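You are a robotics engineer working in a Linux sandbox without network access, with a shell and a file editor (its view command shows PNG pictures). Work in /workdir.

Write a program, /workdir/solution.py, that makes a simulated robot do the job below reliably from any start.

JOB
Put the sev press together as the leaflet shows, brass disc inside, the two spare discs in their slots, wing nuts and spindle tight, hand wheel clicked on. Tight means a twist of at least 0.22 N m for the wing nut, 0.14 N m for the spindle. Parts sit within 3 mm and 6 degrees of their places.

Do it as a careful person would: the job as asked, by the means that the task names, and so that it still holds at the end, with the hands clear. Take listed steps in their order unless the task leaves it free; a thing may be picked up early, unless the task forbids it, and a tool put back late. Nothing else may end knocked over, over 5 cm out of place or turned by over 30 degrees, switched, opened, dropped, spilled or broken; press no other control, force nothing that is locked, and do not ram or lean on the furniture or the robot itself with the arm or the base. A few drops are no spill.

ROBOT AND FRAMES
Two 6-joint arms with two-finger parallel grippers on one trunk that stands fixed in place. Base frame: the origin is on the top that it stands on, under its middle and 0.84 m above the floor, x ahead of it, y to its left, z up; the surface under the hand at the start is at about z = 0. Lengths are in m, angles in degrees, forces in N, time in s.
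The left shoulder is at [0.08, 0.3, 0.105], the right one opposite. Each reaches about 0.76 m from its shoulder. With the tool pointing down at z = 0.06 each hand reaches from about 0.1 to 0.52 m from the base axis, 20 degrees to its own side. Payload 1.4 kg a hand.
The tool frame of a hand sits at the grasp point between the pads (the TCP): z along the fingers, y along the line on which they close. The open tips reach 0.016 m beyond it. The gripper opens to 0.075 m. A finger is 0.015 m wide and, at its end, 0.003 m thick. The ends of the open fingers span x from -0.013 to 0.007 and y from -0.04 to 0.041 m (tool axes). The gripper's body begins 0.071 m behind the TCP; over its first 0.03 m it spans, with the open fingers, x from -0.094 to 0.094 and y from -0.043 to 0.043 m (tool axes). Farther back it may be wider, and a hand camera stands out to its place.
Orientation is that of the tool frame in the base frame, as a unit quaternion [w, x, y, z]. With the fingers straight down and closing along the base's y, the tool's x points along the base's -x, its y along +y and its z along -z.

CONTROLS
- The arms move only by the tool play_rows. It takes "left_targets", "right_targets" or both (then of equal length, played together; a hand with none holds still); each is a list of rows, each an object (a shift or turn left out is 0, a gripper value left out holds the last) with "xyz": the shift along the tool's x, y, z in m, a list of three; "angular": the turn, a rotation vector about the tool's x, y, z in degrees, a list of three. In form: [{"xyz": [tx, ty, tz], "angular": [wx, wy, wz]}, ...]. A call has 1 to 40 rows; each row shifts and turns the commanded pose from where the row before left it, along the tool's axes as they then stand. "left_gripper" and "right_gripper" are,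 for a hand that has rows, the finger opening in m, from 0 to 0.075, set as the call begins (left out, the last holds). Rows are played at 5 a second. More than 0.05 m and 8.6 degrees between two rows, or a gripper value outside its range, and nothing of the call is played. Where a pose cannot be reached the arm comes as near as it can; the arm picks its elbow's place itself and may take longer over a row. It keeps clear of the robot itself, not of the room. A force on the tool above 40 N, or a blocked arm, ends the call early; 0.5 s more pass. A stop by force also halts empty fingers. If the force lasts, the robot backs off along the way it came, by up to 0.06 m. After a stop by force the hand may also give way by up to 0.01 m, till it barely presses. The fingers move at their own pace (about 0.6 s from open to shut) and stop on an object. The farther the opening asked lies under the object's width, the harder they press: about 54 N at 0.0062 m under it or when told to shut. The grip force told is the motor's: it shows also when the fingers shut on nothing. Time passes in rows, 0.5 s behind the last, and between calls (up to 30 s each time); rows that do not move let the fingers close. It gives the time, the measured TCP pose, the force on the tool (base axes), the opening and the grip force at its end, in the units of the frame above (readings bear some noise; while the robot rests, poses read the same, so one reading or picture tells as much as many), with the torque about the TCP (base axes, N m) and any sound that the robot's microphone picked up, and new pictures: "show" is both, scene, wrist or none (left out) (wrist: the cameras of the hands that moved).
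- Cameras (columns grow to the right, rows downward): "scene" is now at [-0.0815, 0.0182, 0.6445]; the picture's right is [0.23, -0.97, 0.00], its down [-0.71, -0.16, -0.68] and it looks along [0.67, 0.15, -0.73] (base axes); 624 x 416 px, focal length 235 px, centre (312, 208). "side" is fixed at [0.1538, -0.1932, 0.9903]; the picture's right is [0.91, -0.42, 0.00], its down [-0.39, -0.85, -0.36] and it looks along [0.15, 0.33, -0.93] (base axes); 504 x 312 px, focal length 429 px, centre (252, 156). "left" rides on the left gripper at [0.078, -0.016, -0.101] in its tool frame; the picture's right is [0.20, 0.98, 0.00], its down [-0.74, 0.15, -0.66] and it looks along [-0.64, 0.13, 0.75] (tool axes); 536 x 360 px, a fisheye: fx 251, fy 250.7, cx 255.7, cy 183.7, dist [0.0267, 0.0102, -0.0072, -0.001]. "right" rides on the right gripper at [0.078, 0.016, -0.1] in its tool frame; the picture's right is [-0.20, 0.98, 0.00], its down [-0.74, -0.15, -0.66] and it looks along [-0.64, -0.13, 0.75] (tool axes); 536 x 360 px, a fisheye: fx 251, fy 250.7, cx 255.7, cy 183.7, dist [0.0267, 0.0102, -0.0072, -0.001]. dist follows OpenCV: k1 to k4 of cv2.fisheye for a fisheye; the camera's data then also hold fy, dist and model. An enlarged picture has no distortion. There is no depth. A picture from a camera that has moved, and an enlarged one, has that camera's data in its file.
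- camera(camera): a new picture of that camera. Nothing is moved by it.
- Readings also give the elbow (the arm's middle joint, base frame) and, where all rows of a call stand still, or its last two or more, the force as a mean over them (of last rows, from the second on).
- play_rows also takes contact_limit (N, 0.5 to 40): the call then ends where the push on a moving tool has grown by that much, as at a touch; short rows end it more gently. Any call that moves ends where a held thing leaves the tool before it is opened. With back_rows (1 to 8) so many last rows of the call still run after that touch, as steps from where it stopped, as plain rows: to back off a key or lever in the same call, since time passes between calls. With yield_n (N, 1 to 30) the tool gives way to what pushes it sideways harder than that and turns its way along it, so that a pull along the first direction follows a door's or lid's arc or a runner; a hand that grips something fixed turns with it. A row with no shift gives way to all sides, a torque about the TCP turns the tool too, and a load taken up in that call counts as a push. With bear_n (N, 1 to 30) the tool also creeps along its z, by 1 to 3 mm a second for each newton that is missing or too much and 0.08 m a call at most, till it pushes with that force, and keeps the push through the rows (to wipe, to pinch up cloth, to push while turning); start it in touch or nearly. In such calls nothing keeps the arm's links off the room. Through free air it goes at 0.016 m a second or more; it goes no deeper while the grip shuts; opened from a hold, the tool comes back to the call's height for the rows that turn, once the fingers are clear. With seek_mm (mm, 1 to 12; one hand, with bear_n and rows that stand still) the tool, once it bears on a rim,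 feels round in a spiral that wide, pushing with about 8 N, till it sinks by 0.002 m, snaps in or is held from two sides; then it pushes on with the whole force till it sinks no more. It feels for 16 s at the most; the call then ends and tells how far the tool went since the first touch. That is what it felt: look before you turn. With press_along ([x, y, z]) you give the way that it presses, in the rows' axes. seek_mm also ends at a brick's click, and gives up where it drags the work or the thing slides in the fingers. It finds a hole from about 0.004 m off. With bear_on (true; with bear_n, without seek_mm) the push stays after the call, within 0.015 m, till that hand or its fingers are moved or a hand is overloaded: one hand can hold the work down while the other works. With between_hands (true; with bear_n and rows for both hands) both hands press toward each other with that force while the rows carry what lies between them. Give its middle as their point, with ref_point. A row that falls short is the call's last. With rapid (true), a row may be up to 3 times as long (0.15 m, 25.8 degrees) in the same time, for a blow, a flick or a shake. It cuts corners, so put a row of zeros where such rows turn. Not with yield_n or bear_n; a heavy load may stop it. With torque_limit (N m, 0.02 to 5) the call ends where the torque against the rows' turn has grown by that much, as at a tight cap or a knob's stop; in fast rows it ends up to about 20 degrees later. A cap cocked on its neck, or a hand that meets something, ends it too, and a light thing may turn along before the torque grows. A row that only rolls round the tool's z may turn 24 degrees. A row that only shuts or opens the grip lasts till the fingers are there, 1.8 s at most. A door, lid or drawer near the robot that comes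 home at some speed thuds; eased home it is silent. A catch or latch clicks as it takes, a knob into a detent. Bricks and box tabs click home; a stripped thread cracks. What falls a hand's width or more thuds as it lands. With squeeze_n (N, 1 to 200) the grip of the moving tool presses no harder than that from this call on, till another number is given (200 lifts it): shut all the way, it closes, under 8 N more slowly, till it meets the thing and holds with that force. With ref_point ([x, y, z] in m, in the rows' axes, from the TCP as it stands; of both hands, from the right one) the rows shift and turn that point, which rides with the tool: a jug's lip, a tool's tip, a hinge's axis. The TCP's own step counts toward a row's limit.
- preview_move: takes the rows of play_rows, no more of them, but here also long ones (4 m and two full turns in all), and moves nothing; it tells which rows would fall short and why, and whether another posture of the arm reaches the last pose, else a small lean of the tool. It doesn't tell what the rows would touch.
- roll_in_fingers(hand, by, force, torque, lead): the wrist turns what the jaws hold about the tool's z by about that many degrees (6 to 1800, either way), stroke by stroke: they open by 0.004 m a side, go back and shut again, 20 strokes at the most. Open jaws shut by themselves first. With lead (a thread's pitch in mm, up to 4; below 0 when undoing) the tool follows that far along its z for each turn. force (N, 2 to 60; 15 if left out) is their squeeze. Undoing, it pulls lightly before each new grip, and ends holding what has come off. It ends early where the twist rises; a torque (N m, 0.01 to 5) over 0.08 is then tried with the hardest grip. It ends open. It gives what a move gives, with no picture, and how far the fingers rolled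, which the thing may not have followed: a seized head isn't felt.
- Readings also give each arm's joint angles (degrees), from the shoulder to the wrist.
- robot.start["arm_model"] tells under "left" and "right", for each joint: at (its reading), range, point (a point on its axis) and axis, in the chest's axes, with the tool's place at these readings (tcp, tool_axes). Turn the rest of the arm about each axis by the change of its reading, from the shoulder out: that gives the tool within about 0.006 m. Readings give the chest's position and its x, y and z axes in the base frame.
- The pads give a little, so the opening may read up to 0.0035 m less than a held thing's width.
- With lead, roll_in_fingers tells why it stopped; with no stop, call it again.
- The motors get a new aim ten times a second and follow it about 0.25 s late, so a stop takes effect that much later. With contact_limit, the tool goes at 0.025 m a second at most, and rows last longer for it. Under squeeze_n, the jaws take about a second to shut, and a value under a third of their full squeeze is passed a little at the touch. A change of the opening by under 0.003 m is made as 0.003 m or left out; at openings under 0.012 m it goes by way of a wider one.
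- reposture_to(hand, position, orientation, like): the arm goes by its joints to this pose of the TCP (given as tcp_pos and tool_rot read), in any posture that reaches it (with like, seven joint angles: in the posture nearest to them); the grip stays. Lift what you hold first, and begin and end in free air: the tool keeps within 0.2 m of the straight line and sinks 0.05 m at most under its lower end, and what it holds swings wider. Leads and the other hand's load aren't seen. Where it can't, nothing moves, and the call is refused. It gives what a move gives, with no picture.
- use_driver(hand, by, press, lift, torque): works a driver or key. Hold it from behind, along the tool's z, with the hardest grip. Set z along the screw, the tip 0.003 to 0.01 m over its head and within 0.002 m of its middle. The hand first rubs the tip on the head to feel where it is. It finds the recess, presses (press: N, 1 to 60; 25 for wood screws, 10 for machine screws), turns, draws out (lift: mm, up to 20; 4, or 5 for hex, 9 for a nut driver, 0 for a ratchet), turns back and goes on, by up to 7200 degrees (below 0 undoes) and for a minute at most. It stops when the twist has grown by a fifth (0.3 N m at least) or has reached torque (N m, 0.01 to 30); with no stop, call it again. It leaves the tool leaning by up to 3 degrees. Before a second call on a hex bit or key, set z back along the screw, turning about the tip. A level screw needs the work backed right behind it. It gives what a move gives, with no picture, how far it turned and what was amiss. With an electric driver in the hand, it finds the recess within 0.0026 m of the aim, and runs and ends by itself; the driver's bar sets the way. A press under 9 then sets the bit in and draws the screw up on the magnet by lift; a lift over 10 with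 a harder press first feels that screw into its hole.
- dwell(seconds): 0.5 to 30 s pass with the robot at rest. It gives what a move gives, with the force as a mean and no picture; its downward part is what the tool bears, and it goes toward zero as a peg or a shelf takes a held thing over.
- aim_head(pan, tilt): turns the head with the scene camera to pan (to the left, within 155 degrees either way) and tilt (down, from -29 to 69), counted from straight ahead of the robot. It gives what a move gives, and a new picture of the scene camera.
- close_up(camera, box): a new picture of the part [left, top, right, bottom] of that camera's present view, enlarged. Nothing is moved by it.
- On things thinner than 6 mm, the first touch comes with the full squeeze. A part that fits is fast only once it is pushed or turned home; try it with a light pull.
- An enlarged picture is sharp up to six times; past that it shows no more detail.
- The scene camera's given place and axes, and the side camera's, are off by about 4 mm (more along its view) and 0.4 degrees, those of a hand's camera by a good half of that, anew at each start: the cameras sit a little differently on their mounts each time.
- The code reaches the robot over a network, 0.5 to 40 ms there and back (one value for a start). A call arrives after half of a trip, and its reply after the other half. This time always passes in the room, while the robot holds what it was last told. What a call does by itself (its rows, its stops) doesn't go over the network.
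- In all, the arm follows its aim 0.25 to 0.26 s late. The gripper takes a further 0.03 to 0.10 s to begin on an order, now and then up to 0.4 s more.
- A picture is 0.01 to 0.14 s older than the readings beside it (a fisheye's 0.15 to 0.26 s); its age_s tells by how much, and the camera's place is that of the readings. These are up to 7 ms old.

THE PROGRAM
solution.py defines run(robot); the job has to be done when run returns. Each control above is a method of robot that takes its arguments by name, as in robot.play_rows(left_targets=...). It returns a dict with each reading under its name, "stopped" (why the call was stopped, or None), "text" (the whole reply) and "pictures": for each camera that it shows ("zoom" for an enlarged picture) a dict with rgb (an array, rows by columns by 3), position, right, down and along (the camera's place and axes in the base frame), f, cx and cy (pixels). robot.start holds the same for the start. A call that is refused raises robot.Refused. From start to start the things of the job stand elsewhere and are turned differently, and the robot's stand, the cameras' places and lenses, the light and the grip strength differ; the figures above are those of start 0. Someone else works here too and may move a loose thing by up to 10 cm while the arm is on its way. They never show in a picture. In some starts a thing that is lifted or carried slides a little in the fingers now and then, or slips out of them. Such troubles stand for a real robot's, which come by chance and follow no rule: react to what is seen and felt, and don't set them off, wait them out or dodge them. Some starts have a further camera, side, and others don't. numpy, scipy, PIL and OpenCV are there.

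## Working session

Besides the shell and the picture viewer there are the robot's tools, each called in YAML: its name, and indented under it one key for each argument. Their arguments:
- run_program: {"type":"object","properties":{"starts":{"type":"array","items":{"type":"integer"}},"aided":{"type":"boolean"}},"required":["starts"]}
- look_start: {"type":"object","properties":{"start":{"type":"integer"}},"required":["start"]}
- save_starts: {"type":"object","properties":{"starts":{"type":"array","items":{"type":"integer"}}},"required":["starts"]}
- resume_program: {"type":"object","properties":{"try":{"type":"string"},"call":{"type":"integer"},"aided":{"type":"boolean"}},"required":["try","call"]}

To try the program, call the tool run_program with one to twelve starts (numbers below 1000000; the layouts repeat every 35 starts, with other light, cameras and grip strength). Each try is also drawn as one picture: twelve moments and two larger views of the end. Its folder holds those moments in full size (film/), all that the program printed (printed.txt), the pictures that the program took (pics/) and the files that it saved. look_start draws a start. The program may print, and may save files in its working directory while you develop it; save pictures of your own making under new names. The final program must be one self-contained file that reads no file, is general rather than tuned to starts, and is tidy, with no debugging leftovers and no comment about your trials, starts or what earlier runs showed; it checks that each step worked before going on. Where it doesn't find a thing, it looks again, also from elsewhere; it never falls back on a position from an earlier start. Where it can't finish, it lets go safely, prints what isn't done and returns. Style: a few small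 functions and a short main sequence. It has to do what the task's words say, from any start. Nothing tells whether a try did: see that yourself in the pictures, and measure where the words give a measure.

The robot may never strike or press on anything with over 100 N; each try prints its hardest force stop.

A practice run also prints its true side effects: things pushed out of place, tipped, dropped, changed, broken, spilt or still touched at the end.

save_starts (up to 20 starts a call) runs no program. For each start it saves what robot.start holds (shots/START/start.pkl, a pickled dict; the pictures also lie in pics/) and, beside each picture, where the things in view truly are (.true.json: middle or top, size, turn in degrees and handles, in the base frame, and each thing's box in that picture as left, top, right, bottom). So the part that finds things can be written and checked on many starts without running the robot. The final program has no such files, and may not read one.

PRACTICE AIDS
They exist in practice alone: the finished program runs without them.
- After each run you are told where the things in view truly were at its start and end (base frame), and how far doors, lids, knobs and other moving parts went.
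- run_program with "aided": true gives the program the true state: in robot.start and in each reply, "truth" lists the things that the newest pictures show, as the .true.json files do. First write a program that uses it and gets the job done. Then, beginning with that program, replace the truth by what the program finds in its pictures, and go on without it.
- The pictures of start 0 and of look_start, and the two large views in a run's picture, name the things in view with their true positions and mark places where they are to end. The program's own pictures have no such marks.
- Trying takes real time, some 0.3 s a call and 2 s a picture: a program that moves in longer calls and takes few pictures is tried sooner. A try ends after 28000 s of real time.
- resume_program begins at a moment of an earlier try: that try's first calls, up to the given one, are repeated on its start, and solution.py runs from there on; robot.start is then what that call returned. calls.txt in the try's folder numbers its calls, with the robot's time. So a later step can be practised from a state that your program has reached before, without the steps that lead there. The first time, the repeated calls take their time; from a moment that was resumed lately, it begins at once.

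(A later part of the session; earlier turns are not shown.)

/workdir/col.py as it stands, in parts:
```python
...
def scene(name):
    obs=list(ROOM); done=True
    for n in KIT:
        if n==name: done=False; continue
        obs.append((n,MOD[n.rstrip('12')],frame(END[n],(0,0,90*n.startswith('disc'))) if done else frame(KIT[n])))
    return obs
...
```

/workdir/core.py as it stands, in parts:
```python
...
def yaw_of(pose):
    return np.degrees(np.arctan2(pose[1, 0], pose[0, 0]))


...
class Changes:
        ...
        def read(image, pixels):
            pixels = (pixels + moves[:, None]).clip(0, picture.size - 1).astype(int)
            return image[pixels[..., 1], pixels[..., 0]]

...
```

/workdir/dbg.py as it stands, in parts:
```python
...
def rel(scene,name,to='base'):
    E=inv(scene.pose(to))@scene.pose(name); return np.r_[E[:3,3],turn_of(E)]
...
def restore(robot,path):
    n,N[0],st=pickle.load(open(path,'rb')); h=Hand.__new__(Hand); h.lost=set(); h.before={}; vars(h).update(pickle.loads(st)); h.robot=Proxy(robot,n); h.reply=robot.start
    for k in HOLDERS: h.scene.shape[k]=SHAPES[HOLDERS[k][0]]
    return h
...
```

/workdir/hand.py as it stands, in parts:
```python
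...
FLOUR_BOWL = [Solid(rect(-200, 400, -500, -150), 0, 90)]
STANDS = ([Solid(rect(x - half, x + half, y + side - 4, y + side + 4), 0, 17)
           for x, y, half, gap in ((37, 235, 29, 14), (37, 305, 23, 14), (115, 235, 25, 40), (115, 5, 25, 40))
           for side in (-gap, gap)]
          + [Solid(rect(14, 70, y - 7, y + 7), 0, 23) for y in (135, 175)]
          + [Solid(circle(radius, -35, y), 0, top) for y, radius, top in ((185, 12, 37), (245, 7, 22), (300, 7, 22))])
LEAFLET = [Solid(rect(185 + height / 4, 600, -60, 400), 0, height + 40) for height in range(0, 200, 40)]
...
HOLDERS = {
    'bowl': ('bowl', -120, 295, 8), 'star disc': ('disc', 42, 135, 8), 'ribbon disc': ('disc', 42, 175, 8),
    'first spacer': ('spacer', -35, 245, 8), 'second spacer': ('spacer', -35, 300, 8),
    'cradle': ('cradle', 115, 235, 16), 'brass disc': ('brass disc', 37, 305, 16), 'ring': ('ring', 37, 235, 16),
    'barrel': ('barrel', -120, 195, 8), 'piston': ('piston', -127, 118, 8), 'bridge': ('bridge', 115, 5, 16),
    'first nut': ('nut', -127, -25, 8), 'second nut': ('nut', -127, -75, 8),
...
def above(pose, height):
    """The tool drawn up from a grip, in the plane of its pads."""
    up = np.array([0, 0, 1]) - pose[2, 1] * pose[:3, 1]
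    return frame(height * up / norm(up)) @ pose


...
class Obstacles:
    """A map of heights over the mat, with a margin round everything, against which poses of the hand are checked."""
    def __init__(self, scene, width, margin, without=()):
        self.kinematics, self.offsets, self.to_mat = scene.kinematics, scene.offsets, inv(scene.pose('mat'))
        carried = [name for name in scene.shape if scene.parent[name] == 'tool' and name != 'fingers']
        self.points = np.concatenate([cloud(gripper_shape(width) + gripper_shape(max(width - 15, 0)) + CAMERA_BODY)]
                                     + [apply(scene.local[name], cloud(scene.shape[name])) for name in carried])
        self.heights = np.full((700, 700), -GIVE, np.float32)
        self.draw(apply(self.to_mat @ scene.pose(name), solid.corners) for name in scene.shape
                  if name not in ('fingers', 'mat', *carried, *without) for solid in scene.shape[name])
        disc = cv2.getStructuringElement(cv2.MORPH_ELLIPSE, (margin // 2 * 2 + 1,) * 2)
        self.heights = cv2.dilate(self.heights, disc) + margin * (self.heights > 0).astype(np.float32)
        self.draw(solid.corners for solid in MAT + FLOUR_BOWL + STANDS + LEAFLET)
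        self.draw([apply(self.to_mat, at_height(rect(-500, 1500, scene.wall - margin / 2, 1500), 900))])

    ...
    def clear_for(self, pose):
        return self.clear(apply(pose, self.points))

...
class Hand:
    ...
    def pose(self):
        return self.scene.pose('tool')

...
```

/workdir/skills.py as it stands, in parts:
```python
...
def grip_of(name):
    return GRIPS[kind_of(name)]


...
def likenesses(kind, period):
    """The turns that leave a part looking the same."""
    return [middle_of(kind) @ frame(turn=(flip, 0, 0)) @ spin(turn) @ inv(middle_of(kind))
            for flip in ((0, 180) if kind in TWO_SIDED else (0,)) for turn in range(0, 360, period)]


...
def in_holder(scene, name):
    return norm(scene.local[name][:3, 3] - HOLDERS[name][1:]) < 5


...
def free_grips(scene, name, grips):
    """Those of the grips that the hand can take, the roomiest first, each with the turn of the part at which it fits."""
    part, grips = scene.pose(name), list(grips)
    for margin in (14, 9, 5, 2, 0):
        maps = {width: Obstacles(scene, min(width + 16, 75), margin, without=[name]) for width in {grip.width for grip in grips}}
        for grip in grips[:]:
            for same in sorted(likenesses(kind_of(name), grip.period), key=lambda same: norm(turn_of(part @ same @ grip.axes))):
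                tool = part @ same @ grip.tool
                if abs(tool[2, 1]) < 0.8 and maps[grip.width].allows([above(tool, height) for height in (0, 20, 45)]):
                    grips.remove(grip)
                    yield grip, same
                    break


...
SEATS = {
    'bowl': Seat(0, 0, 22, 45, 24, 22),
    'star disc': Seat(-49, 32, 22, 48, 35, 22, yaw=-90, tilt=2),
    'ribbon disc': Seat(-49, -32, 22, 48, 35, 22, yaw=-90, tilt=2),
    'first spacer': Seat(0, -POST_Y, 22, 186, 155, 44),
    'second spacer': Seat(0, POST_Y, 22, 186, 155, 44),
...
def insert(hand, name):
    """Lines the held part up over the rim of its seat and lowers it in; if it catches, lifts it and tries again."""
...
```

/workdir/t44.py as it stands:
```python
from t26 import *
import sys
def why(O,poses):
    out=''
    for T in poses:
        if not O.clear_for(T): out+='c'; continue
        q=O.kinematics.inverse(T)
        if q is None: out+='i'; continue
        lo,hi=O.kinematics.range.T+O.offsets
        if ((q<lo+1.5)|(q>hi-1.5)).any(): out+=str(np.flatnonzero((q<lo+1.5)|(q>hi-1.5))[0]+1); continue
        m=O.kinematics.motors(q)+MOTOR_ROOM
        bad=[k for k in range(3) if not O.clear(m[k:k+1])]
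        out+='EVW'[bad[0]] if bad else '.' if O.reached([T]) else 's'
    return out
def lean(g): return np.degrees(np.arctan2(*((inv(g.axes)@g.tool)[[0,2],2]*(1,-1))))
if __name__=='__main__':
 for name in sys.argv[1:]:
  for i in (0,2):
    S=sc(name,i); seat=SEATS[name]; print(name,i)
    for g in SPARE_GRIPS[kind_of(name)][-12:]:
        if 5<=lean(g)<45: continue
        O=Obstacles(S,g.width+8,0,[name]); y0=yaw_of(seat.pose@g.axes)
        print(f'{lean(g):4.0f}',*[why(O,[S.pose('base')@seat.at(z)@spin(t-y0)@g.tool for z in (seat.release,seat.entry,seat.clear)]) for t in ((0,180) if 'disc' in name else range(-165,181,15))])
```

run_program:
  starts: [0,1,2,3,4,5,6,7,8,9]

```text
start 0: the program ran to its end; ended at 181 s after 190 calls; force stops 0; side effects: none; picture: runs/037_start0/film.png
truly, at the start (base frame, m): press base middle [0.369, 0.083, 0.092], turned -90.0 degrees; catch bowl middle [0.256, 0.377, 0.021], turned -90.0 degrees; black spacer middle [0.341, 0.382, 0.033], turned -90.0 degrees; black spacer middle [0.341, 0.327, 0.033], turned -90.0 degrees; disc cradle middle [0.491, 0.318, 0.026], turned -90.0 degrees; brass sev disc middle [0.413, 0.388, 0.018], turned -90.0 degrees; steel star disc middle [0.418, 0.218, 0.033], turned -180.0 degrees; copper ribbon disc middle [0.418, 0.258, 0.033], turned -180.0 degrees; red sealing ring middle [0.413, 0.318, 0.018], turned -90.0 degrees; brass barrel middle [0.256, 0.277, 0.043], turned -90.0 degrees; piston middle [0.249, 0.2, 0.035], turned -90.0 degrees; top bridge middle [0.492, 0.088, 0.025], turned -90.0 degrees; wing nut middle [0.25, 0.057, 0.018], turned 0.0 degrees; wing nut middle [0.25, 0.007, 0.018], turned 0.0 degrees; spindle middle [0.341, 0.267, 0.039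], turned -90.0 degrees; black hand wheel middle [0.25, 0.124, 0.02], turned -90.0 degrees
truly, at the end (base frame, m): press base middle [0.369, 0.083, 0.092], turned -90.0 degrees; catch bowl middle [0.378, 0.083, 0.035], turned 38.0 degrees; black spacer middle [0.341, 0.382, 0.033], turned -90.0 degrees; black spacer middle [0.376, 0.08, 0.036], turned -128.0 degrees; disc cradle middle [0.491, 0.318, 0.026], turned -90.0 degrees; brass sev disc middle [0.413, 0.388, 0.018], turned -90.0 degrees; steel star disc middle [0.418, 0.218, 0.033], turned -180.0 degrees; copper ribbon disc middle [0.418, 0.258, 0.033], turned -180.0 degrees; red sealing ring middle [0.413, 0.318, 0.018], turned -90.0 degrees; brass barrel middle [0.256, 0.277, 0.043], turned -90.0 degrees; piston middle [0.249, 0.2, 0.035], turned -90.0 degrees; top bridge middle [0.492, 0.088, 0.025], turned -90.0 degrees; wing nut middle [0.25, 0.057, 0.018], turned 0.0 degrees; wing nut middle [0.25, 0.007, 0.018], turned 0.0 degrees; spindle middle [0.341, 0.267, 0.039], turned -90.0 degrees; black hand wheel middle [0.25, 0.124, 0.02], turned -90.0 degrees
DROP bowl row 18/22
bowl: it has slipped from the fingers
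 found [-72 -11 37] tilt 40 #55 L12 26s
OK bowl
DROP first spacer row 10/16
first spacer: it has slipped from the fingers
 found [-35 1 33] tilt 0 #134 L26 19s
first spacer: the first spacer is not in sight
 found [-35 1 33] tilt 0 #162 L31 17s
first spacer: the first spacer is not in sight
 found [-35 1 33] tilt 0 #190 L36 20s
first spacer: the first spacer is not in sight
FAILED first spacer

start 1: the program ran to its end; ended at 237 s after 234 calls; force stops 0; side effects: none; picture: runs/037_start1/film.png
truly, at the start (base frame, m): press base middle [0.367, 0.169, 0.092], turned -91.0 degrees; catch bowl middle [0.26, 0.466, 0.021], turned -91.0 degrees; black spacer middle [0.345, 0.469, 0.033], turned -91.0 degrees; black spacer middle [0.344, 0.414, 0.033], turned -91.0 degrees; disc cradle middle [0.494, 0.402, 0.026], turned -91.0 degrees; brass sev disc middle [0.417, 0.473, 0.018], turned -91.0 degrees; steel star disc middle [0.419, 0.303, 0.033], turned 179.0 degrees; copper ribbon disc middle [0.42, 0.343, 0.033], turned 179.0 degrees; red sealing ring middle [0.416, 0.403, 0.018], turned -91.0 degrees; brass barrel middle [0.258, 0.366, 0.043], turned -91.0 degrees; piston middle [0.25, 0.289, 0.035], turned -91.0 degrees; top bridge middle [0.49, 0.172, 0.025], turned -91.0 degrees; wing nut middle [0.248, 0.146, 0.018], turned -1.0 degrees; wing nut middle [0.247, 0.096, 0.018], turned -1.0 degrees; spindle middle [0.343, 0.354, 0.039], turned -91.0 degrees; black hand wheel middle [0.249, 0.213, 0.02], turned -91.0 degrees
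truly, at the end (base frame, m): press base middle [0.367, 0.169, 0.092], turned -91.0 degrees; catch bowl middle [0.26, 0.466, 0.021], turned -91.0 degrees; black spacer middle [0.392, 0.361, 0.023], turned 168.0 degrees; black spacer middle [0.375, 0.107, 0.047], turned -97.0 degrees; disc cradle middle [0.494, 0.402, 0.026], turned -91.0 degrees; brass sev disc middle [0.417, 0.473, 0.018], turned -91.0 degrees; steel star disc middle [0.419, 0.303, 0.033], turned 179.0 degrees; copper ribbon disc middle [0.42, 0.343, 0.033], turned 179.0 degrees; red sealing ring middle [0.416, 0.403, 0.022], turned -91.0 degrees; brass barrel middle [0.258, 0.366, 0.043], turned -91.0 degrees; piston middle [0.25, 0.289, 0.035], turned -91.0 degrees; top bridge middle [0.491, 0.172, 0.025], turned -91.0 degrees; wing nut middle [0.248, 0.146, 0.018], turned -1.0 degrees; wing nut middle [0.247, 0.096, 0.018], turned -1.0 degrees; spindle middle [0.343, 0.354, 0.039], turned -91.0 degrees; black hand wheel middle [0.249, 0.213, 0.02], turned -91.0 degrees
DROP first spacer row 8/16
first spacer: it has slipped from the fingers
 found [-59 115 18] tilt 91 #53 L12 13s
 spare lean -75 w19.7 124
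first spacer: no free way
 spare lean 80 w19.7 84
OK first spacer
DROP second spacer row 7/14
second spacer: it has slipped from the fingers
 found [-11 152 33] tilt 0 #182 L31 12s
second spacer: the second spacer is not in sight
 found [-11 152 33] tilt 0 #208 L35 12s
second spacer: the second spacer is not in sight
 found [-11 152 33] tilt 0 #234 L39 12s
second spacer: the second spacer is not in sight
FAILED second spacer

start 2: the program ran to its end; ended at 240 s after 273 calls; force stops 0; side effects: none; picture: runs/037_start2/film.png
truly, at the start (base frame, m): press base middle [0.354, 0.172, 0.092], turned -84.0 degrees; catch bowl middle [0.211, 0.453, 0.021], turned -84.0 degrees; black spacer middle [0.294, 0.468, 0.033], turned -84.0 degrees; black spacer middle [0.3, 0.413, 0.033], turned -84.0 degrees; disc cradle middle [0.451, 0.419, 0.026], turned -84.0 degrees; brass sev disc middle [0.366, 0.48, 0.018], turned -84.0 degrees; steel star disc middle [0.389, 0.312, 0.033], turned -174.0 degrees; copper ribbon disc middle [0.385, 0.352, 0.033], turned -174.0 degrees; red sealing ring middle [0.373, 0.411, 0.018], turned -84.0 degrees; brass barrel middle [0.221, 0.354, 0.043], turned -84.0 degrees; piston middle [0.223, 0.277, 0.035], turned -84.0 degrees; top bridge middle [0.476, 0.191, 0.025], turned -84.0 degrees; wing nut middle [0.238, 0.135, 0.018], turned 6.0 degrees; wing nut middle [0.244, 0.085, 0.018], turned 6.0 degrees; spindle middle [0.307, 0.353, 0.039], turned -84.0 degrees; black hand wheel middle [0.231, 0.201, 0.02], turned -84.0 degrees
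truly, at the end (base frame, m): press base middle [0.354, 0.172, 0.092], turned -84.0 degrees; catch bowl middle [0.211, 0.453, 0.021], turned -84.0 degrees; black spacer middle [0.356, 0.234, 0.047], turned -73.0 degrees; black spacer middle [0.369, 0.111, 0.047], turned -104.0 degrees; disc cradle middle [0.362, 0.173, 0.081], turned -84.0 degrees; brass sev disc middle [0.317, 0.394, 0.017], turned 5.0 degrees; steel star disc middle [0.389, 0.312, 0.033], turned -174.0 degrees; copper ribbon disc middle [0.385, 0.352, 0.033], turned -174.0 degrees; red sealing ring middle [0.405, 0.424, 0.015], turned -93.0 degrees; brass barrel middle [0.221, 0.354, 0.043], turned -84.0 degrees; piston middle [0.223, 0.277, 0.035], turned -84.0 degrees; top bridge middle [0.476, 0.191, 0.025], turned -84.0 degrees; wing nut middle [0.238, 0.134, 0.018], turned 6.0 degrees; wing nut middle [0.244, 0.085, 0.018], turned 6.0 degrees; spindle middle [0.307, 0.353, 0.039], turned -84.0 degrees; black hand wheel middle [0.231, 0.201, 0.02], turned -84.0 degrees
DROP second spacer row 9/11
second spacer: it has slipped from the fingers
 found [-3 83 47] tilt 0 #93 L19 14s
OK second spacer
DROP brass disc row 6/21
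brass disc: it has slipped from the fingers
 found [-21 225 17] tilt 17 #233 L49 13s
brass disc: no room to take the brass disc
brass disc: no room to take the brass disc
brass disc: no room to take the brass disc
FAILED brass disc

start 3: the program ran to its end; ended at 189 s after 185 calls; force stops 0; side effects: none; picture: runs/037_start3/film.png
truly, at the start (base frame, m): press base middle [0.35, 0.063, 0.092], turned -89.0 degrees; catch bowl middle [0.231, 0.355, 0.021], turned -89.0 degrees; black spacer middle [0.316, 0.362, 0.033], turned -89.0 degrees; black spacer middle [0.317, 0.307, 0.033], turned -89.0 degrees; disc cradle middle [0.467, 0.301, 0.026], turned -89.0 degrees; brass sev disc middle [0.388, 0.369, 0.018], turned -89.0 degrees; steel star disc middle [0.397, 0.199, 0.033], turned -179.0 degrees; copper ribbon disc middle [0.396, 0.239, 0.033], turned -179.0 degrees; red sealing ring middle [0.389, 0.299, 0.018], turned -89.0 degrees; brass barrel middle [0.233, 0.255, 0.043], turned -89.0 degrees; piston middle [0.228, 0.178, 0.035], turned -89.0 degrees; top bridge middle [0.473, 0.071, 0.025], turned -89.0 degrees; wing nut middle [0.232, 0.035, 0.018], turned 1.0 degrees; wing nut middle [0.233, -0.015, 0.018], turned 1.0 degrees; spindle middle [0.319, 0.247, 0.039], turned -89.0 degrees; black hand wheel middle [0.23, 0.102, 0.02], turned -89.0 degrees
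truly, at the end (base frame, m): press base middle [0.35, 0.063, 0.092], turned -89.0 degrees; catch bowl middle [0.231, 0.355, 0.021], turned -89.0 degrees; black spacer middle [0.357, 0.125, 0.047], turned -119.0 degrees; black spacer middle [0.359, 0.001, 0.047], turned -101.0 degrees; disc cradle middle [0.359, 0.063, 0.081], turned -89.0 degrees; brass sev disc middle [0.286, 0.071, 0.034], turned -82.0 degrees; steel star disc middle [0.397, 0.199, 0.033], turned -179.0 degrees; copper ribbon disc middle [0.396, 0.239, 0.033], turned -179.0 degrees; red sealing ring middle [0.389, 0.299, 0.018], turned -89.0 degrees; brass barrel middle [0.233, 0.255, 0.043], turned -89.0 degrees; piston middle [0.228, 0.178, 0.035], turned -89.0 degrees; top bridge middle [0.473, 0.071, 0.025], turned -89.0 degrees; wing nut middle [0.232, 0.035, 0.018], turned 1.0 degrees; wing nut middle [0.233, -0.015, 0.018], turned 1.0 degrees; spindle middle [0.319, 0.247, 0.039], turned -89.0 degrees; black hand wheel middle [0.23, 0.102, 0.02], turned -89.0 degrees
DROP brass disc row 16/20
brass disc: it has slipped from the fingers
 found [-72 11 33] tilt 90 #179 L35 16s
brass disc: no room to take the brass disc
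brass disc: no room to take the brass disc
brass disc: no room to take the brass disc
FAILED brass disc

start 4: the program ran to its end; ended at 138 s after 137 calls; force stops 0; side effects: none; picture: runs/037_start4/film.png
truly, at the start (base frame, m): press base middle [0.368, 0.077, 0.092], turned -84.0 degrees; catch bowl middle [0.228, 0.36, 0.021], turned -84.0 degrees; black spacer middle [0.312, 0.373, 0.033], turned -84.0 degrees; black spacer middle [0.317, 0.318, 0.033], turned -84.0 degrees; disc cradle middle [0.467, 0.323, 0.026], turned -84.0 degrees; brass sev disc middle [0.383, 0.385, 0.018], turned -84.0 degrees; steel star disc middle [0.405, 0.216, 0.033], turned -174.0 degrees; copper ribbon disc middle [0.401, 0.256, 0.033], turned -174.0 degrees; red sealing ring middle [0.39, 0.315, 0.018], turned -84.0 degrees; brass barrel middle [0.238, 0.26, 0.043], turned -84.0 degrees; piston middle [0.238, 0.183, 0.035], turned -84.0 degrees; top bridge middle [0.49, 0.094, 0.025], turned -84.0 degrees; wing nut middle [0.252, 0.041, 0.018], turned 6.0 degrees; wing nut middle [0.257, -0.009, 0.018], turned 6.0 degrees; spindle middle [0.323, 0.259, 0.039], turned -84.0 degrees; black hand wheel middle [0.246, 0.107, 0.02], turned -84.0 degrees
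truly, at the end (base frame, m): press base middle [0.368, 0.077, 0.092], turned -84.0 degrees; catch bowl middle [0.228, 0.36, 0.021], turned -84.0 degrees; black spacer middle [0.37, 0.139, 0.047], turned -127.0 degrees; black spacer middle [0.383, 0.016, 0.047], turned -102.0 degrees; disc cradle middle [0.377, 0.078, 0.081], turned -84.0 degrees; brass sev disc middle [0.383, 0.385, 0.018], turned -84.0 degrees; steel star disc middle [0.405, 0.216, 0.033], turned -174.0 degrees; copper ribbon disc middle [0.401, 0.256, 0.033], turned -174.0 degrees; red sealing ring middle [0.39, 0.315, 0.018], turned -84.0 degrees; brass barrel middle [0.238, 0.26, 0.043], turned -84.0 degrees; piston middle [0.238, 0.183, 0.035], turned -84.0 degrees; top bridge middle [0.49, 0.094, 0.025], turned -84.0 degrees; wing nut middle [0.252, 0.041, 0.018], turned 6.0 degrees; wing nut middle [0.257, -0.009, 0.018], turned 6.0 degrees; spindle middle [0.323, 0.259, 0.039], turned -84.0 degrees; black hand wheel middle [0.246, 0.107, 0.02], turned -84.0 degrees
brass disc: no room to take the brass disc
brass disc: no room to take the brass disc
brass disc: no room to take the brass disc
brass disc: no room to take the brass disc
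FAILED brass disc

start 5: the program ran to its end; ended at 409 s after 526 calls; force stops 0; side effects: none; picture: runs/037_start5/film.png
truly, at the start (base frame, m): press base middle [0.351, 0.071, 0.092], turned -83.0 degrees; catch bowl middle [0.203, 0.349, 0.021], turned -83.0 degrees; black spacer middle [0.287, 0.365, 0.033], turned -83.0 degrees; black spacer middle [0.294, 0.31, 0.033], turned -83.0 degrees; disc cradle middle [0.444, 0.319, 0.026], turned -83.0 degrees; brass sev disc middle [0.358, 0.379, 0.018], turned -83.0 degrees; steel star disc middle [0.384, 0.211, 0.033], turned -173.0 degrees; copper ribbon disc middle [0.379, 0.251, 0.033], turned -173.0 degrees; red sealing ring middle [0.366, 0.31, 0.018], turned -83.0 degrees; brass barrel middle [0.216, 0.25, 0.043], turned -83.0 degrees; piston middle [0.218, 0.173, 0.035], turned -83.0 degrees; top bridge middle [0.473, 0.091, 0.025], turned -83.0 degrees; wing nut middle [0.237, 0.031, 0.018], turned 7.0 degrees; wing nut middle [0.243, -0.019, 0.018], turned 7.0 degrees; spindle middle [0.301, 0.251, 0.039], turned -83.0 degrees; black hand wheel middle [0.228, 0.097, 0.02], turned -83.0 degrees
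truly, at the end (base frame, m): press base middle [0.351, 0.071, 0.092], turned -83.0 degrees; catch bowl middle [0.203, 0.349, 0.021], turned -83.0 degrees; black spacer middle [0.352, 0.133, 0.047], turned -124.0 degrees; black spacer middle [0.367, 0.01, 0.047], turned -120.0 degrees; disc cradle middle [0.36, 0.071, 0.081], turned -83.0 degrees; brass sev disc middle [0.36, 0.071, 0.079], turned 107.0 degrees; steel star disc middle [0.384, 0.211, 0.033], turned -173.0 degrees; copper ribbon disc middle [0.379, 0.251, 0.033], turned -173.0 degrees; red sealing ring middle [0.36, 0.071, 0.083], turned -177.0 degrees; brass barrel middle [0.361, 0.071, 0.119], turned 30.0 degrees; piston middle [0.11, 0.069, 0.027], turned -158.0 degrees; top bridge middle [0.473, 0.091, 0.025], turned -83.0 degrees; wing nut middle [0.252, -0.01, 0.017], turned 31.0 degrees; wing nut middle [0.243, -0.022, 0.018], turned 4.0 degrees; spindle middle [0.301, 0.251, 0.039], turned -83.0 degrees; black hand wheel middle [0.222, 0.1, 0.02], turned -87.0 degrees
 spare lean 25 w51 94.5
STOP 195 out of reach
DROP barrel row 8/12
barrel: it has slipped from the fingers
 found [-120 -33 34] tilt 91 #283 L66 18s
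 spare lean -75 w51 83.7
OK barrel
DROP piston row 12/15
piston: it has slipped from the fingers
 found [-26 6 36] tilt 0 #424 L104 16s
piston: the piston is not in sight
 found [-26 6 36] tilt 0 #475 L118 17s
piston: the piston is not in sight
 found [-26 6 36] tilt 0 #526 L132 17s
piston: the piston is not in sight
FAILED piston

start 6: the program ran to its end; ended at 264 s after 181 calls; force stops 0; side effects: none; picture: runs/037_start6/film.png
truly, at the start (base frame, m): press base middle [0.362, 0.165, 0.092], turned -90.0 degrees; catch bowl middle [0.249, 0.46, 0.021], turned -90.0 degrees; black spacer middle [0.333, 0.465, 0.033], turned -90.0 degrees; black spacer middle [0.334, 0.41, 0.033], turned -90.0 degrees; disc cradle middle [0.484, 0.401, 0.026], turned -90.0 degrees; brass sev disc middle [0.405, 0.471, 0.018], turned -90.0 degrees; steel star disc middle [0.411, 0.301, 0.033], turned -180.0 degrees; copper ribbon disc middle [0.411, 0.341, 0.033], turned -180.0 degrees; red sealing ring middle [0.406, 0.401, 0.018], turned -90.0 degrees; brass barrel middle [0.249, 0.36, 0.043], turned -90.0 degrees; piston middle [0.243, 0.283, 0.035], turned -90.0 degrees; top bridge middle [0.485, 0.171, 0.025], turned -90.0 degrees; wing nut middle [0.243, 0.14, 0.018], turned 0.0 degrees; wing nut middle [0.244, 0.09, 0.018], turned 0.0 degrees; spindle middle [0.334, 0.35, 0.039], turned -90.0 degrees; black hand wheel middle [0.243, 0.207, 0.02], turned -90.0 degrees
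truly, at the end (base frame, m): press base middle [0.362, 0.165, 0.092], turned -90.0 degrees; catch bowl middle [0.249, 0.46, 0.021], turned -90.0 degrees; black spacer middle [0.37, 0.227, 0.047], turned 170.0 degrees; black spacer middle [0.371, 0.103, 0.047], turned -121.0 degrees; disc cradle middle [0.484, 0.324, 0.018], turned -121.0 degrees; brass sev disc middle [0.405, 0.471, 0.018], turned -90.0 degrees; steel star disc middle [0.411, 0.301, 0.033], turned -180.0 degrees; copper ribbon disc middle [0.407, 0.343, 0.033], turned -58.0 degrees; red sealing ring middle [0.406, 0.401, 0.018], turned -90.0 degrees; brass barrel middle [0.249, 0.36, 0.043], turned -90.0 degrees; piston middle [0.243, 0.283, 0.035], turned -90.0 degrees; top bridge middle [0.485, 0.171, 0.025], turned -90.0 degrees; wing nut middle [0.243, 0.14, 0.018], turned 0.0 degrees; wing nut middle [0.244, 0.09, 0.018], turned 0.0 degrees; spindle middle [0.334, 0.35, 0.039], turned -90.0 degrees; black hand wheel middle [0.243, 0.207, 0.02], turned -90.0 degrees
DROP cradle row 7/16
cradle: it has slipped from the fingers
 found [118 159 30] tilt 0 #137 L31 168s
cradle: the fingers have missed the cradle
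cradle: the fingers have missed the cradle
STOP 179 stopped in row 2 (left hand): the held thing left the tool; the commanded pose is now the 
cradle: the fingers have missed the cradle
FAILED cradle

start 7: the program ran to its end; ended at 595 s after 366 calls; force stops 0; side effects: none; picture: runs/037_start7/film.png
truly, at the start (base frame, m): press base middle [0.36, 0.12, 0.092], turned -85.0 degrees; catch bowl middle [0.222, 0.403, 0.021], turned -85.0 degrees; black spacer middle [0.306, 0.416, 0.033], turned -85.0 degrees; black spacer middle [0.311, 0.361, 0.033], turned -85.0 degrees; disc cradle middle [0.461, 0.365, 0.026], turned -85.0 degrees; brass sev disc middle [0.377, 0.428, 0.018], turned -85.0 degrees; steel star disc middle [0.398, 0.259, 0.033], turned -175.0 degrees; copper ribbon disc middle [0.394, 0.299, 0.033], turned -175.0 degrees; red sealing ring middle [0.384, 0.358, 0.018], turned -85.0 degrees; brass barrel middle [0.231, 0.304, 0.043], turned -85.0 degrees; piston middle [0.231, 0.227, 0.035], turned -85.0 degrees; top bridge middle [0.482, 0.136, 0.025], turned -85.0 degrees; wing nut middle [0.244, 0.084, 0.018], turned 5.0 degrees; wing nut middle [0.249, 0.034, 0.018], turned 5.0 degrees; spindle middle [0.317, 0.302, 0.039], turned -85.0 degrees; black hand wheel middle [0.238, 0.151, 0.02], turned -85.0 degrees
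truly, at the end (base frame, m): press base middle [0.361, 0.12, 0.092], turned -85.0 degrees; catch bowl middle [0.222, 0.403, 0.021], turned -85.0 degrees; black spacer middle [0.363, 0.182, 0.047], turned -125.0 degrees; black spacer middle [0.375, 0.059, 0.047], turned -104.0 degrees; disc cradle middle [0.369, 0.12, 0.081], turned -85.0 degrees; brass sev disc middle [0.37, 0.121, 0.079], turned 75.0 degrees; steel star disc middle [0.398, 0.259, 0.033], turned -175.0 degrees; copper ribbon disc middle [0.394, 0.299, 0.033], turned -175.0 degrees; red sealing ring middle [0.369, 0.121, 0.083], turned -175.0 degrees; brass barrel middle [0.369, 0.12, 0.119], turned -135.0 degrees; piston middle [0.369, 0.121, 0.108], turned -115.0 degrees; top bridge middle [0.367, 0.124, 0.186], turned -84.0 degrees; wing nut middle [0.244, 0.084, 0.018], turned 5.0 degrees; wing nut middle [0.249, 0.034, 0.018], turned 5.0 degrees; spindle middle [0.317, 0.302, 0.039], turned -85.0 degrees; black hand wheel middle [0.238, 0.151, 0.02], turned -85.0 degrees
 spare lean 37 w51 94.5
DROP bridge row 11/12
bridge: it has slipped from the fingers
 found [-0 -0 17] tilt 0 #314 L61 208s
bridge: the bridge is not in sight
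 found [-0 -0 17] tilt 0 #340 L65 205s
bridge: the bridge is not in sight
 found [-0 -0 17] tilt 0 #366 L69 184s
bridge: the bridge is not in sight
FAILED bridge

start 8: the program ran to its end; ended at 628 s after 631 calls; force stops 0; side effects: none; picture: runs/037_start8/film.png
truly, at the start (base frame, m): press base middle [0.346, 0.085, 0.092], turned -93.0 degrees; catch bowl middle [0.25, 0.386, 0.021], turned -93.0 degrees; black spacer middle [0.335, 0.386, 0.033], turned -93.0 degrees; black spacer middle [0.332, 0.331, 0.033], turned -93.0 degrees; disc cradle middle [0.482, 0.313, 0.026], turned -93.0 degrees; brass sev disc middle [0.408, 0.387, 0.018], turned -93.0 degrees; steel star disc middle [0.403, 0.217, 0.033], turned 177.0 degrees; copper ribbon disc middle [0.405, 0.257, 0.033], turned 177.0 degrees; red sealing ring middle [0.404, 0.317, 0.018], turned -93.0 degrees; brass barrel middle [0.245, 0.286, 0.043], turned -93.0 degrees; piston middle [0.234, 0.21, 0.035], turned -93.0 degrees; top bridge middle [0.469, 0.084, 0.025], turned -93.0 degrees; wing nut middle [0.226, 0.067, 0.018], turned -3.0 degrees; wing nut middle [0.223, 0.017, 0.018], turned -3.0 degrees; spindle middle [0.329, 0.271, 0.039], turned -93.0 degrees; black hand wheel middle [0.23, 0.134, 0.02], turned -93.0 degrees
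truly, at the end (base frame, m): press base middle [0.346, 0.085, 0.092], turned -93.0 degrees; catch bowl middle [0.354, 0.085, 0.035], turned 47.0 degrees; black spacer middle [0.358, 0.147, 0.047], turned 167.0 degrees; black spacer middle [0.351, 0.023, 0.047], turned -126.0 degrees; disc cradle middle [0.354, 0.084, 0.081], turned -93.0 degrees; brass sev disc middle [0.355, 0.084, 0.079], turned 66.0 degrees; steel star disc middle [0.403, 0.217, 0.033], turned 177.0 degrees; copper ribbon disc middle [0.405, 0.257, 0.033], turned 177.0 degrees; red sealing ring middle [0.355, 0.085, 0.083], turned -180.0 degrees; brass barrel middle [0.354, 0.085, 0.119], turned -143.0 degrees; piston middle [0.355, 0.085, 0.108], turned -174.0 degrees; top bridge middle [0.355, 0.085, 0.164], turned -93.0 degrees; wing nut middle [0.357, 0.147, 0.178], turned 105.0 degrees; wing nut middle [0.351, 0.023, 0.178], turned 87.0 degrees; spindle middle [0.174, 0.238, 0.014], turned -100.0 degrees; black hand wheel middle [0.23, 0.134, 0.02], turned -93.0 degrees
DROP bowl row 16/22
bowl: it has slipped from the fingers
 found [-71 -1 37] tilt 43 #55 L12 25s
OK bowl
 spare lean 37 w51 94.5
DROP first nut row 4/11
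first nut: it has slipped from the fingers
 found [-128 -27 18] tilt 0 #456 L83 16s
OK first nut
DROP spindle row 4/14
spindle: it has slipped from the fingers
 found [-51 110 38] tilt 0 #587 L106 11s
spindle: the spindle is not in sight
 found [-51 110 38] tilt 0 #610 L110 11s
spindle: the spindle is not in sight
 found [-51 110 38] tilt 0 #631 L114 11s
spindle: the spindle is not in sight
FAILED spindle

start 9: the program ran to its end; ended at 349 s after 234 calls; force stops 0; side effects: none; picture: runs/037_start9/film.png
truly, at the start (base frame, m): press base middle [0.345, 0.062, 0.092], turned -87.0 degrees; catch bowl middle [0.216, 0.35, 0.021], turned -87.0 degrees; black spacer middle [0.3, 0.36, 0.033], turned -87.0 degrees; black spacer middle [0.303, 0.305, 0.033], turned -87.0 degrees; disc cradle middle [0.454, 0.304, 0.026], turned -87.0 degrees; brass sev disc middle [0.372, 0.369, 0.018], turned -87.0 degrees; steel star disc middle [0.387, 0.2, 0.033], turned -177.0 degrees; copper ribbon disc middle [0.384, 0.24, 0.033], turned -177.0 degrees; red sealing ring middle [0.376, 0.3, 0.018], turned -87.0 degrees; brass barrel middle [0.221, 0.25, 0.043], turned -87.0 degrees; piston middle [0.219, 0.173, 0.035], turned -87.0 degrees; top bridge middle [0.467, 0.074, 0.025], turned -87.0 degrees; wing nut middle [0.227, 0.03, 0.018], turned 3.0 degrees; wing nut middle [0.23, -0.02, 0.018], turned 3.0 degrees; spindle middle [0.307, 0.245, 0.039], turned -87.0 degrees; black hand wheel middle [0.223, 0.097, 0.02], turned -87.0 degrees
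truly, at the end (base frame, m): press base middle [0.345, 0.062, 0.092], turned -87.0 degrees; catch bowl middle [0.216, 0.35, 0.021], turned -87.0 degrees; black spacer middle [0.35, 0.125, 0.047], turned -117.0 degrees; black spacer middle [0.356, 0.0, 0.047], turned -114.0 degrees; disc cradle middle [0.352, 0.062, 0.081], turned -87.0 degrees; brass sev disc middle [0.352, 0.062, 0.079], turned 176.0 degrees; steel star disc middle [0.316, 0.191, 0.01], turned -110.0 degrees; copper ribbon disc middle [0.384, 0.24, 0.033], turned -177.0 degrees; red sealing ring middle [0.376, 0.3, 0.018], turned -87.0 degrees; brass barrel middle [0.221, 0.25, 0.043], turned -87.0 degrees; piston middle [0.219, 0.173, 0.035], turned -87.0 degrees; top bridge middle [0.467, 0.074, 0.025], turned -87.0 degrees; wing nut middle [0.227, 0.03, 0.018], turned 3.0 degrees; wing nut middle [0.23, -0.02, 0.018], turned 3.0 degrees; spindle middle [0.307, 0.245, 0.039], turned -87.0 degrees; black hand wheel middle [0.223, 0.097, 0.02], turned -87.0 degrees
DROP star disc row 7/16
star disc: it has slipped from the fingers
 found [-30 130 10] tilt 0 #53 L12 31s
star disc: no room to take the star disc
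star disc: no room to take the star disc
star disc: no room to take the star disc
FAILED star disc
DROP cradle row 14/16
cradle: it has slipped from the fingers
 found [1 -0 80] tilt 0 #183 L36 260s
OK cradle
DROP brass disc row 19/20
brass disc: it has slipped from the fingers
 found [-30 130 10] tilt 0 #230 L45 22s
brass disc: no room to take the brass disc
brass disc: no room to take the brass disc
brass disc: no room to take the brass disc
FAILED brass disc
```

```bash
cd /workdir
cat > t45.py <<'E'
from t44 import *
import dbg
class R: start=None; Refused=Exception
for run in ('037_start4','037_start5','037_start7','037_start8'):
    h=dbg.restore(R,f'runs/{run}/ck_brass disc.pkl'); S=h.scene; n='brass disc'; g=grip_of(n); print(run,dbg.rel(S,n,'mat'))
    O=Obstacles(S,67,0,[n]); part=S.pose(n)
    print(*[f"{yaw_of(part@same@g.axes):.0f}:"+why(O,[above(part@same@g.tool,z) for z in (0,20,45)]) for same in likenesses(n,10)[:36]])
E
python t45.py; grep -n "def pick" -B22 -A8 old/v5/skills.py | head -60
```

```text
037_start4 [ 37.02 304.95  16.04   0.05  -0.09  -0.  ]
-84:ccc -74:ccc -64:ccc -54:ccc -44:ccc -34:ccc -24:ccc -14:ccc -4:ccc 6:ccc 16:ccc 26:ccc 36:ccc 46:ccc 56:ccc 66:cc. 76:c.. 86:c.. 96:c.. 106:c.. 116:c.. 126:ccc 136:ccc 146:ccc 156:ccc 166:ccc 176:ccc -174:ccc -164:ccc -154:ccc -144:ccc -134:ccc -124:ccc -114:ccc -104:ccc -94:ccc
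037_start5 [ 36.98 304.44  15.94  -0.03  -0.04  -0.  ]
-82:ccc -72:ccc -62:ccc -52:ccc -42:ccc -32:ccc -22:ccc -12:ccc -2:ccc 8:ccc 18:ccc 28:ccc 38:ccc 48:ccc 58:cc. 68:cc. 78:c.. 88:c.. 98:c.. 108:c.. 118:c.. 128:ccc 138:ccc 148:ccc 158:ccc 168:ccc 178:ccc -172:ccc -162:ccc -152:ccc -142:ccc -132:ccc -122:ccc -112:ccc -102:ccc -92:ccc
037_start7 [ 36.9  304.9   16.03   0.04  -0.08  -0.01]
-84:ccc -74:ccc -64:ccc -54:ccc -44:ccc -34:ccc -24:ccc -14:ccc -4:ccc 6:WWW 16:ccc 26:ccc 36:ccc 46:ccc 56:cc. 66:c.. 76:c.. 86:c.. 96:c.. 106:c.. 116:c.. 126:c64 136:ccc 146:ccc 156:ccc 166:ccc 176:ccc -174:ccc -164:ccc -154:ccc -144:ccc -134:ccc -124:ccc -114:ccc -104:ccc -94:ccc
037_start8 [ 36.86 304.59  15.98  -0.02  -0.05  -0.  ]
-93:ccc -83:ccc -73:ccc -63:ccc -53:ccc -43:ccc -33:ccc -23:ccc -13:ccc -3:ccc 7:ccc 17:ccc 27:ccc 37:ccc 47:ccc 57:ccc 67:c.. 77:c.. 87:c.. 97:c.. 107:c.. 117:ccc 127:ccc 137:ccc 147:ccc 157:ccc 167:ccc 177:ccc -173:ccc -163:ccc -153:ccc -143:ccc -133:ccc -123:ccc -113:ccc -103:ccc
90-            return
91-    raise Trouble('not in sight: ' + ', '.join(missed))
92-
93-
94-def best_turn(scene, name, opening):
95-    """Of the turns that leave a part looking the same, the one with the most room for the hand."""
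96-    grip, part = grip_of(name), scene.pose(name)
97-    turns = sorted(range(0, 360, grip.period), key=lambda turn: abs(yaw_of(part @ spin(turn) @ grip.axes)))
98-    for margin in (14, 9, 5, 2, 0):
99-        obstacles = Obstacles(scene, opening, margin, without=[name])
100-        for turn in turns:
101-            poses = [raised(part @ spin(turn) @ grip.tool, height) for height in (0, 20, 45)]
102-            if all(map(obstacles.clear_for, poses)) and obstacles.reached(poses):
103-                return turn
104-    raise Trouble(f'no room to take the {name}')
105-
106-
107-def see(hand, name):
108-    if hand.look(spot_on(hand.scene, name)).get(name, 0) < PRESENT:
109-        raise Trouble(f'the {name} is not where it was thought to be')
110-
111-
112:def pick(hand, name):
113-    scene, grip = hand.scene, grip_of(name)
114-    opening = min(grip.width + 16, 75)
115-    scene.put(name, scene.parent[name], scene.local[name] @ spin(best_turn(scene, name, opening)), STANDING)
116-    hand.travel(raised(scene.pose(name) @ grip.tool, 45), opening)
117-    see(hand, name)
118-    hand.move(raised(scene.pose(name) @ grip.tool, 12), step=12, rest=1)
119-    see(hand, name)
120-    hand.approach(scene.pose(name) @ grip.tool, [grip.spot], 0.7, 0.7)
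```

```bash
cd /workdir && python - <<'E'
s=open('skills.py').read()
def rep(a,b,n=1):
    global s
    assert s.count(a)>=1,a
    assert n==0 or s.count(a)==n,(a,s.count(a))
    s=s.replace(a,b)
rep("""    part, grips = scene.pose(name), list(grips)
""","""    part, grips, without = scene.pose(name), list(grips), [name] + ['stands'] * in_holder(scene, name)
""")
rep("min(width + 16, 75), margin, without=[name])","min(width + 16, 75), margin, without)")
rep("return norm(scene.local[name][:3, 3] - HOLDERS[name][1:]) < 5","return bool(norm(scene.local[name][:3, 3] - HOLDERS[name][1:]) < 5)")
open('skills.py','w').write(s)
h=open('hand.py').read()
a="MAT + FLOUR_BOWL + STANDS + LEAFLET)"; assert a in h
h=h.replace(a,"MAT + FLOUR_BOWL + LEAFLET + STANDS * ('stands' not in without))"); open('hand.py','w').write(h)
E
cat > t46.py <<'E'
# usual grips from real checkpoints
from t44 import *
import dbg,glob
class R: start=None; Refused=Exception
res={}
for f in sorted(glob.glob('runs/0[23][789]_*/ck_*.pkl')):
    n=f.split('ck_')[1][:-4]
    if n not in SEATS or hash(f)%2!=int(sys.argv[1]): continue
    try: h=dbg.restore(R,f)
    except Exception as e: continue
    S=h.scene
    if S.parent[n]!='mat' or not in_holder(S,n): continue
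    g=grip_of(n); r=next(free_grips(S,n,[g]),None)
    if r: T=S.pose(n)@r[1]@g.tool; m=max([m for m in (14,9,5,2,0) if Obstacles(S,min(g.width+16,75),m,[n,'stands']).clear_for(T)])
    res.setdefault(n,[]).append(f'{yaw_of(S.local[n]@r[1]@g.axes):.0f}/{m}' if r else 'NO:'+f[5:16])
for n in res: print(n,*res[n])
E
(PYTHONHASHSEED=0 OMP_NUM_THREADS=1 timeout 550 python t46.py 0 > tmp/a.txt 2>&1 & PYTHONHASHSEED=0 OMP_NUM_THREADS=1 timeout 550 python t46.py 1 > tmp/b.txt 2>&1; wait); cat tmp/a.txt; grep NO tmp/b.txt
```

```text
first nut -0/14 -0/14 -0/14 -0/14
spindle -10/14 -10/14 -10/14 -10/14
bowl 35/14 35/14 35/14 35/14 35/14 35/14 35/14 35/14 35/14 35/14 35/14 35/14
brass disc 80/14 80/14 80/14 80/14 80/14 110/0 110/9 110/9
cradle -45/14 -45/14 -45/14 -45/14 -45/14 -45/14 -45/14 -45/14 -45/14 -45/14 -45/14 -45/14 -45/14
first spacer 10/14 -0/14 -0/14 -0/14 -0/14 -0/14 0/14 -10/14 -0/14 -10/14 -10/14 -10/14 -0/14 -0/14
second spacer 70/14 10/14 20/14 -0/14 10/14 10/14 10/14 10/14 70/14 10/14
star disc -0/14 -0/14 -0/14 -0/14 -0/14 0/14 -0/14 -0/14 -0/14
barrel -30/14 -0/14 10/14 -30/14 -20/14 -10/14
piston -0/14 30/14 20/14 0/14 10/14 20/14 0/14 20/14 -10/14
ribbon disc 0/14 -0/14 0/14 0/14 0/14 -0/14 0/14
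ring 0/14 -0/14 -0/14 -0/14 0/14 0/14 0/14 -0/14 -0/14 0/14 -0/14
wheel 10/14 10/14 10/14 10/14
bridge -62/14 -62/14 -62/14 -62/14 -62/14 -62/14 -62/14 -62/14 -62/14 -62/14
second nut -0/14 -0/14 -0/14 -0/14 -0/14
```

```bash
cd /workdir && cat > solution.py <<'E'
import sys; sys.path.insert(0,'/workdir')
def run(robot):
    import dbg; dbg.go(robot)
E
cat > judge.py <<'E'
# summary of a batch from its folders
import sys,glob,re
for d in sorted(glob.glob(f'runs/{sys.argv[1]}_*')):
    print(d,open(d+'/printed.txt').read().replace('\n',' | ')[:400])
E
ls runs/033_start27
```

```text
calls.txt
ck_barrel.pkl
ck_bowl.pkl
ck_brass disc.pkl
ck_bridge.pkl
ck_cradle.pkl
ck_first nut.pkl
ck_first spacer.pkl
ck_piston.pkl
ck_rel_piston.pkl
ck_ribbon disc.pkl
ck_ring.pkl
ck_second nut.pkl
ck_second spacer.pkl
ck_spindle.pkl
ck_star disc.pkl
ck_wheel.pkl
film
film.png
looks.txt
ov
pics
printed.txt
solution.py
trace.txt
```

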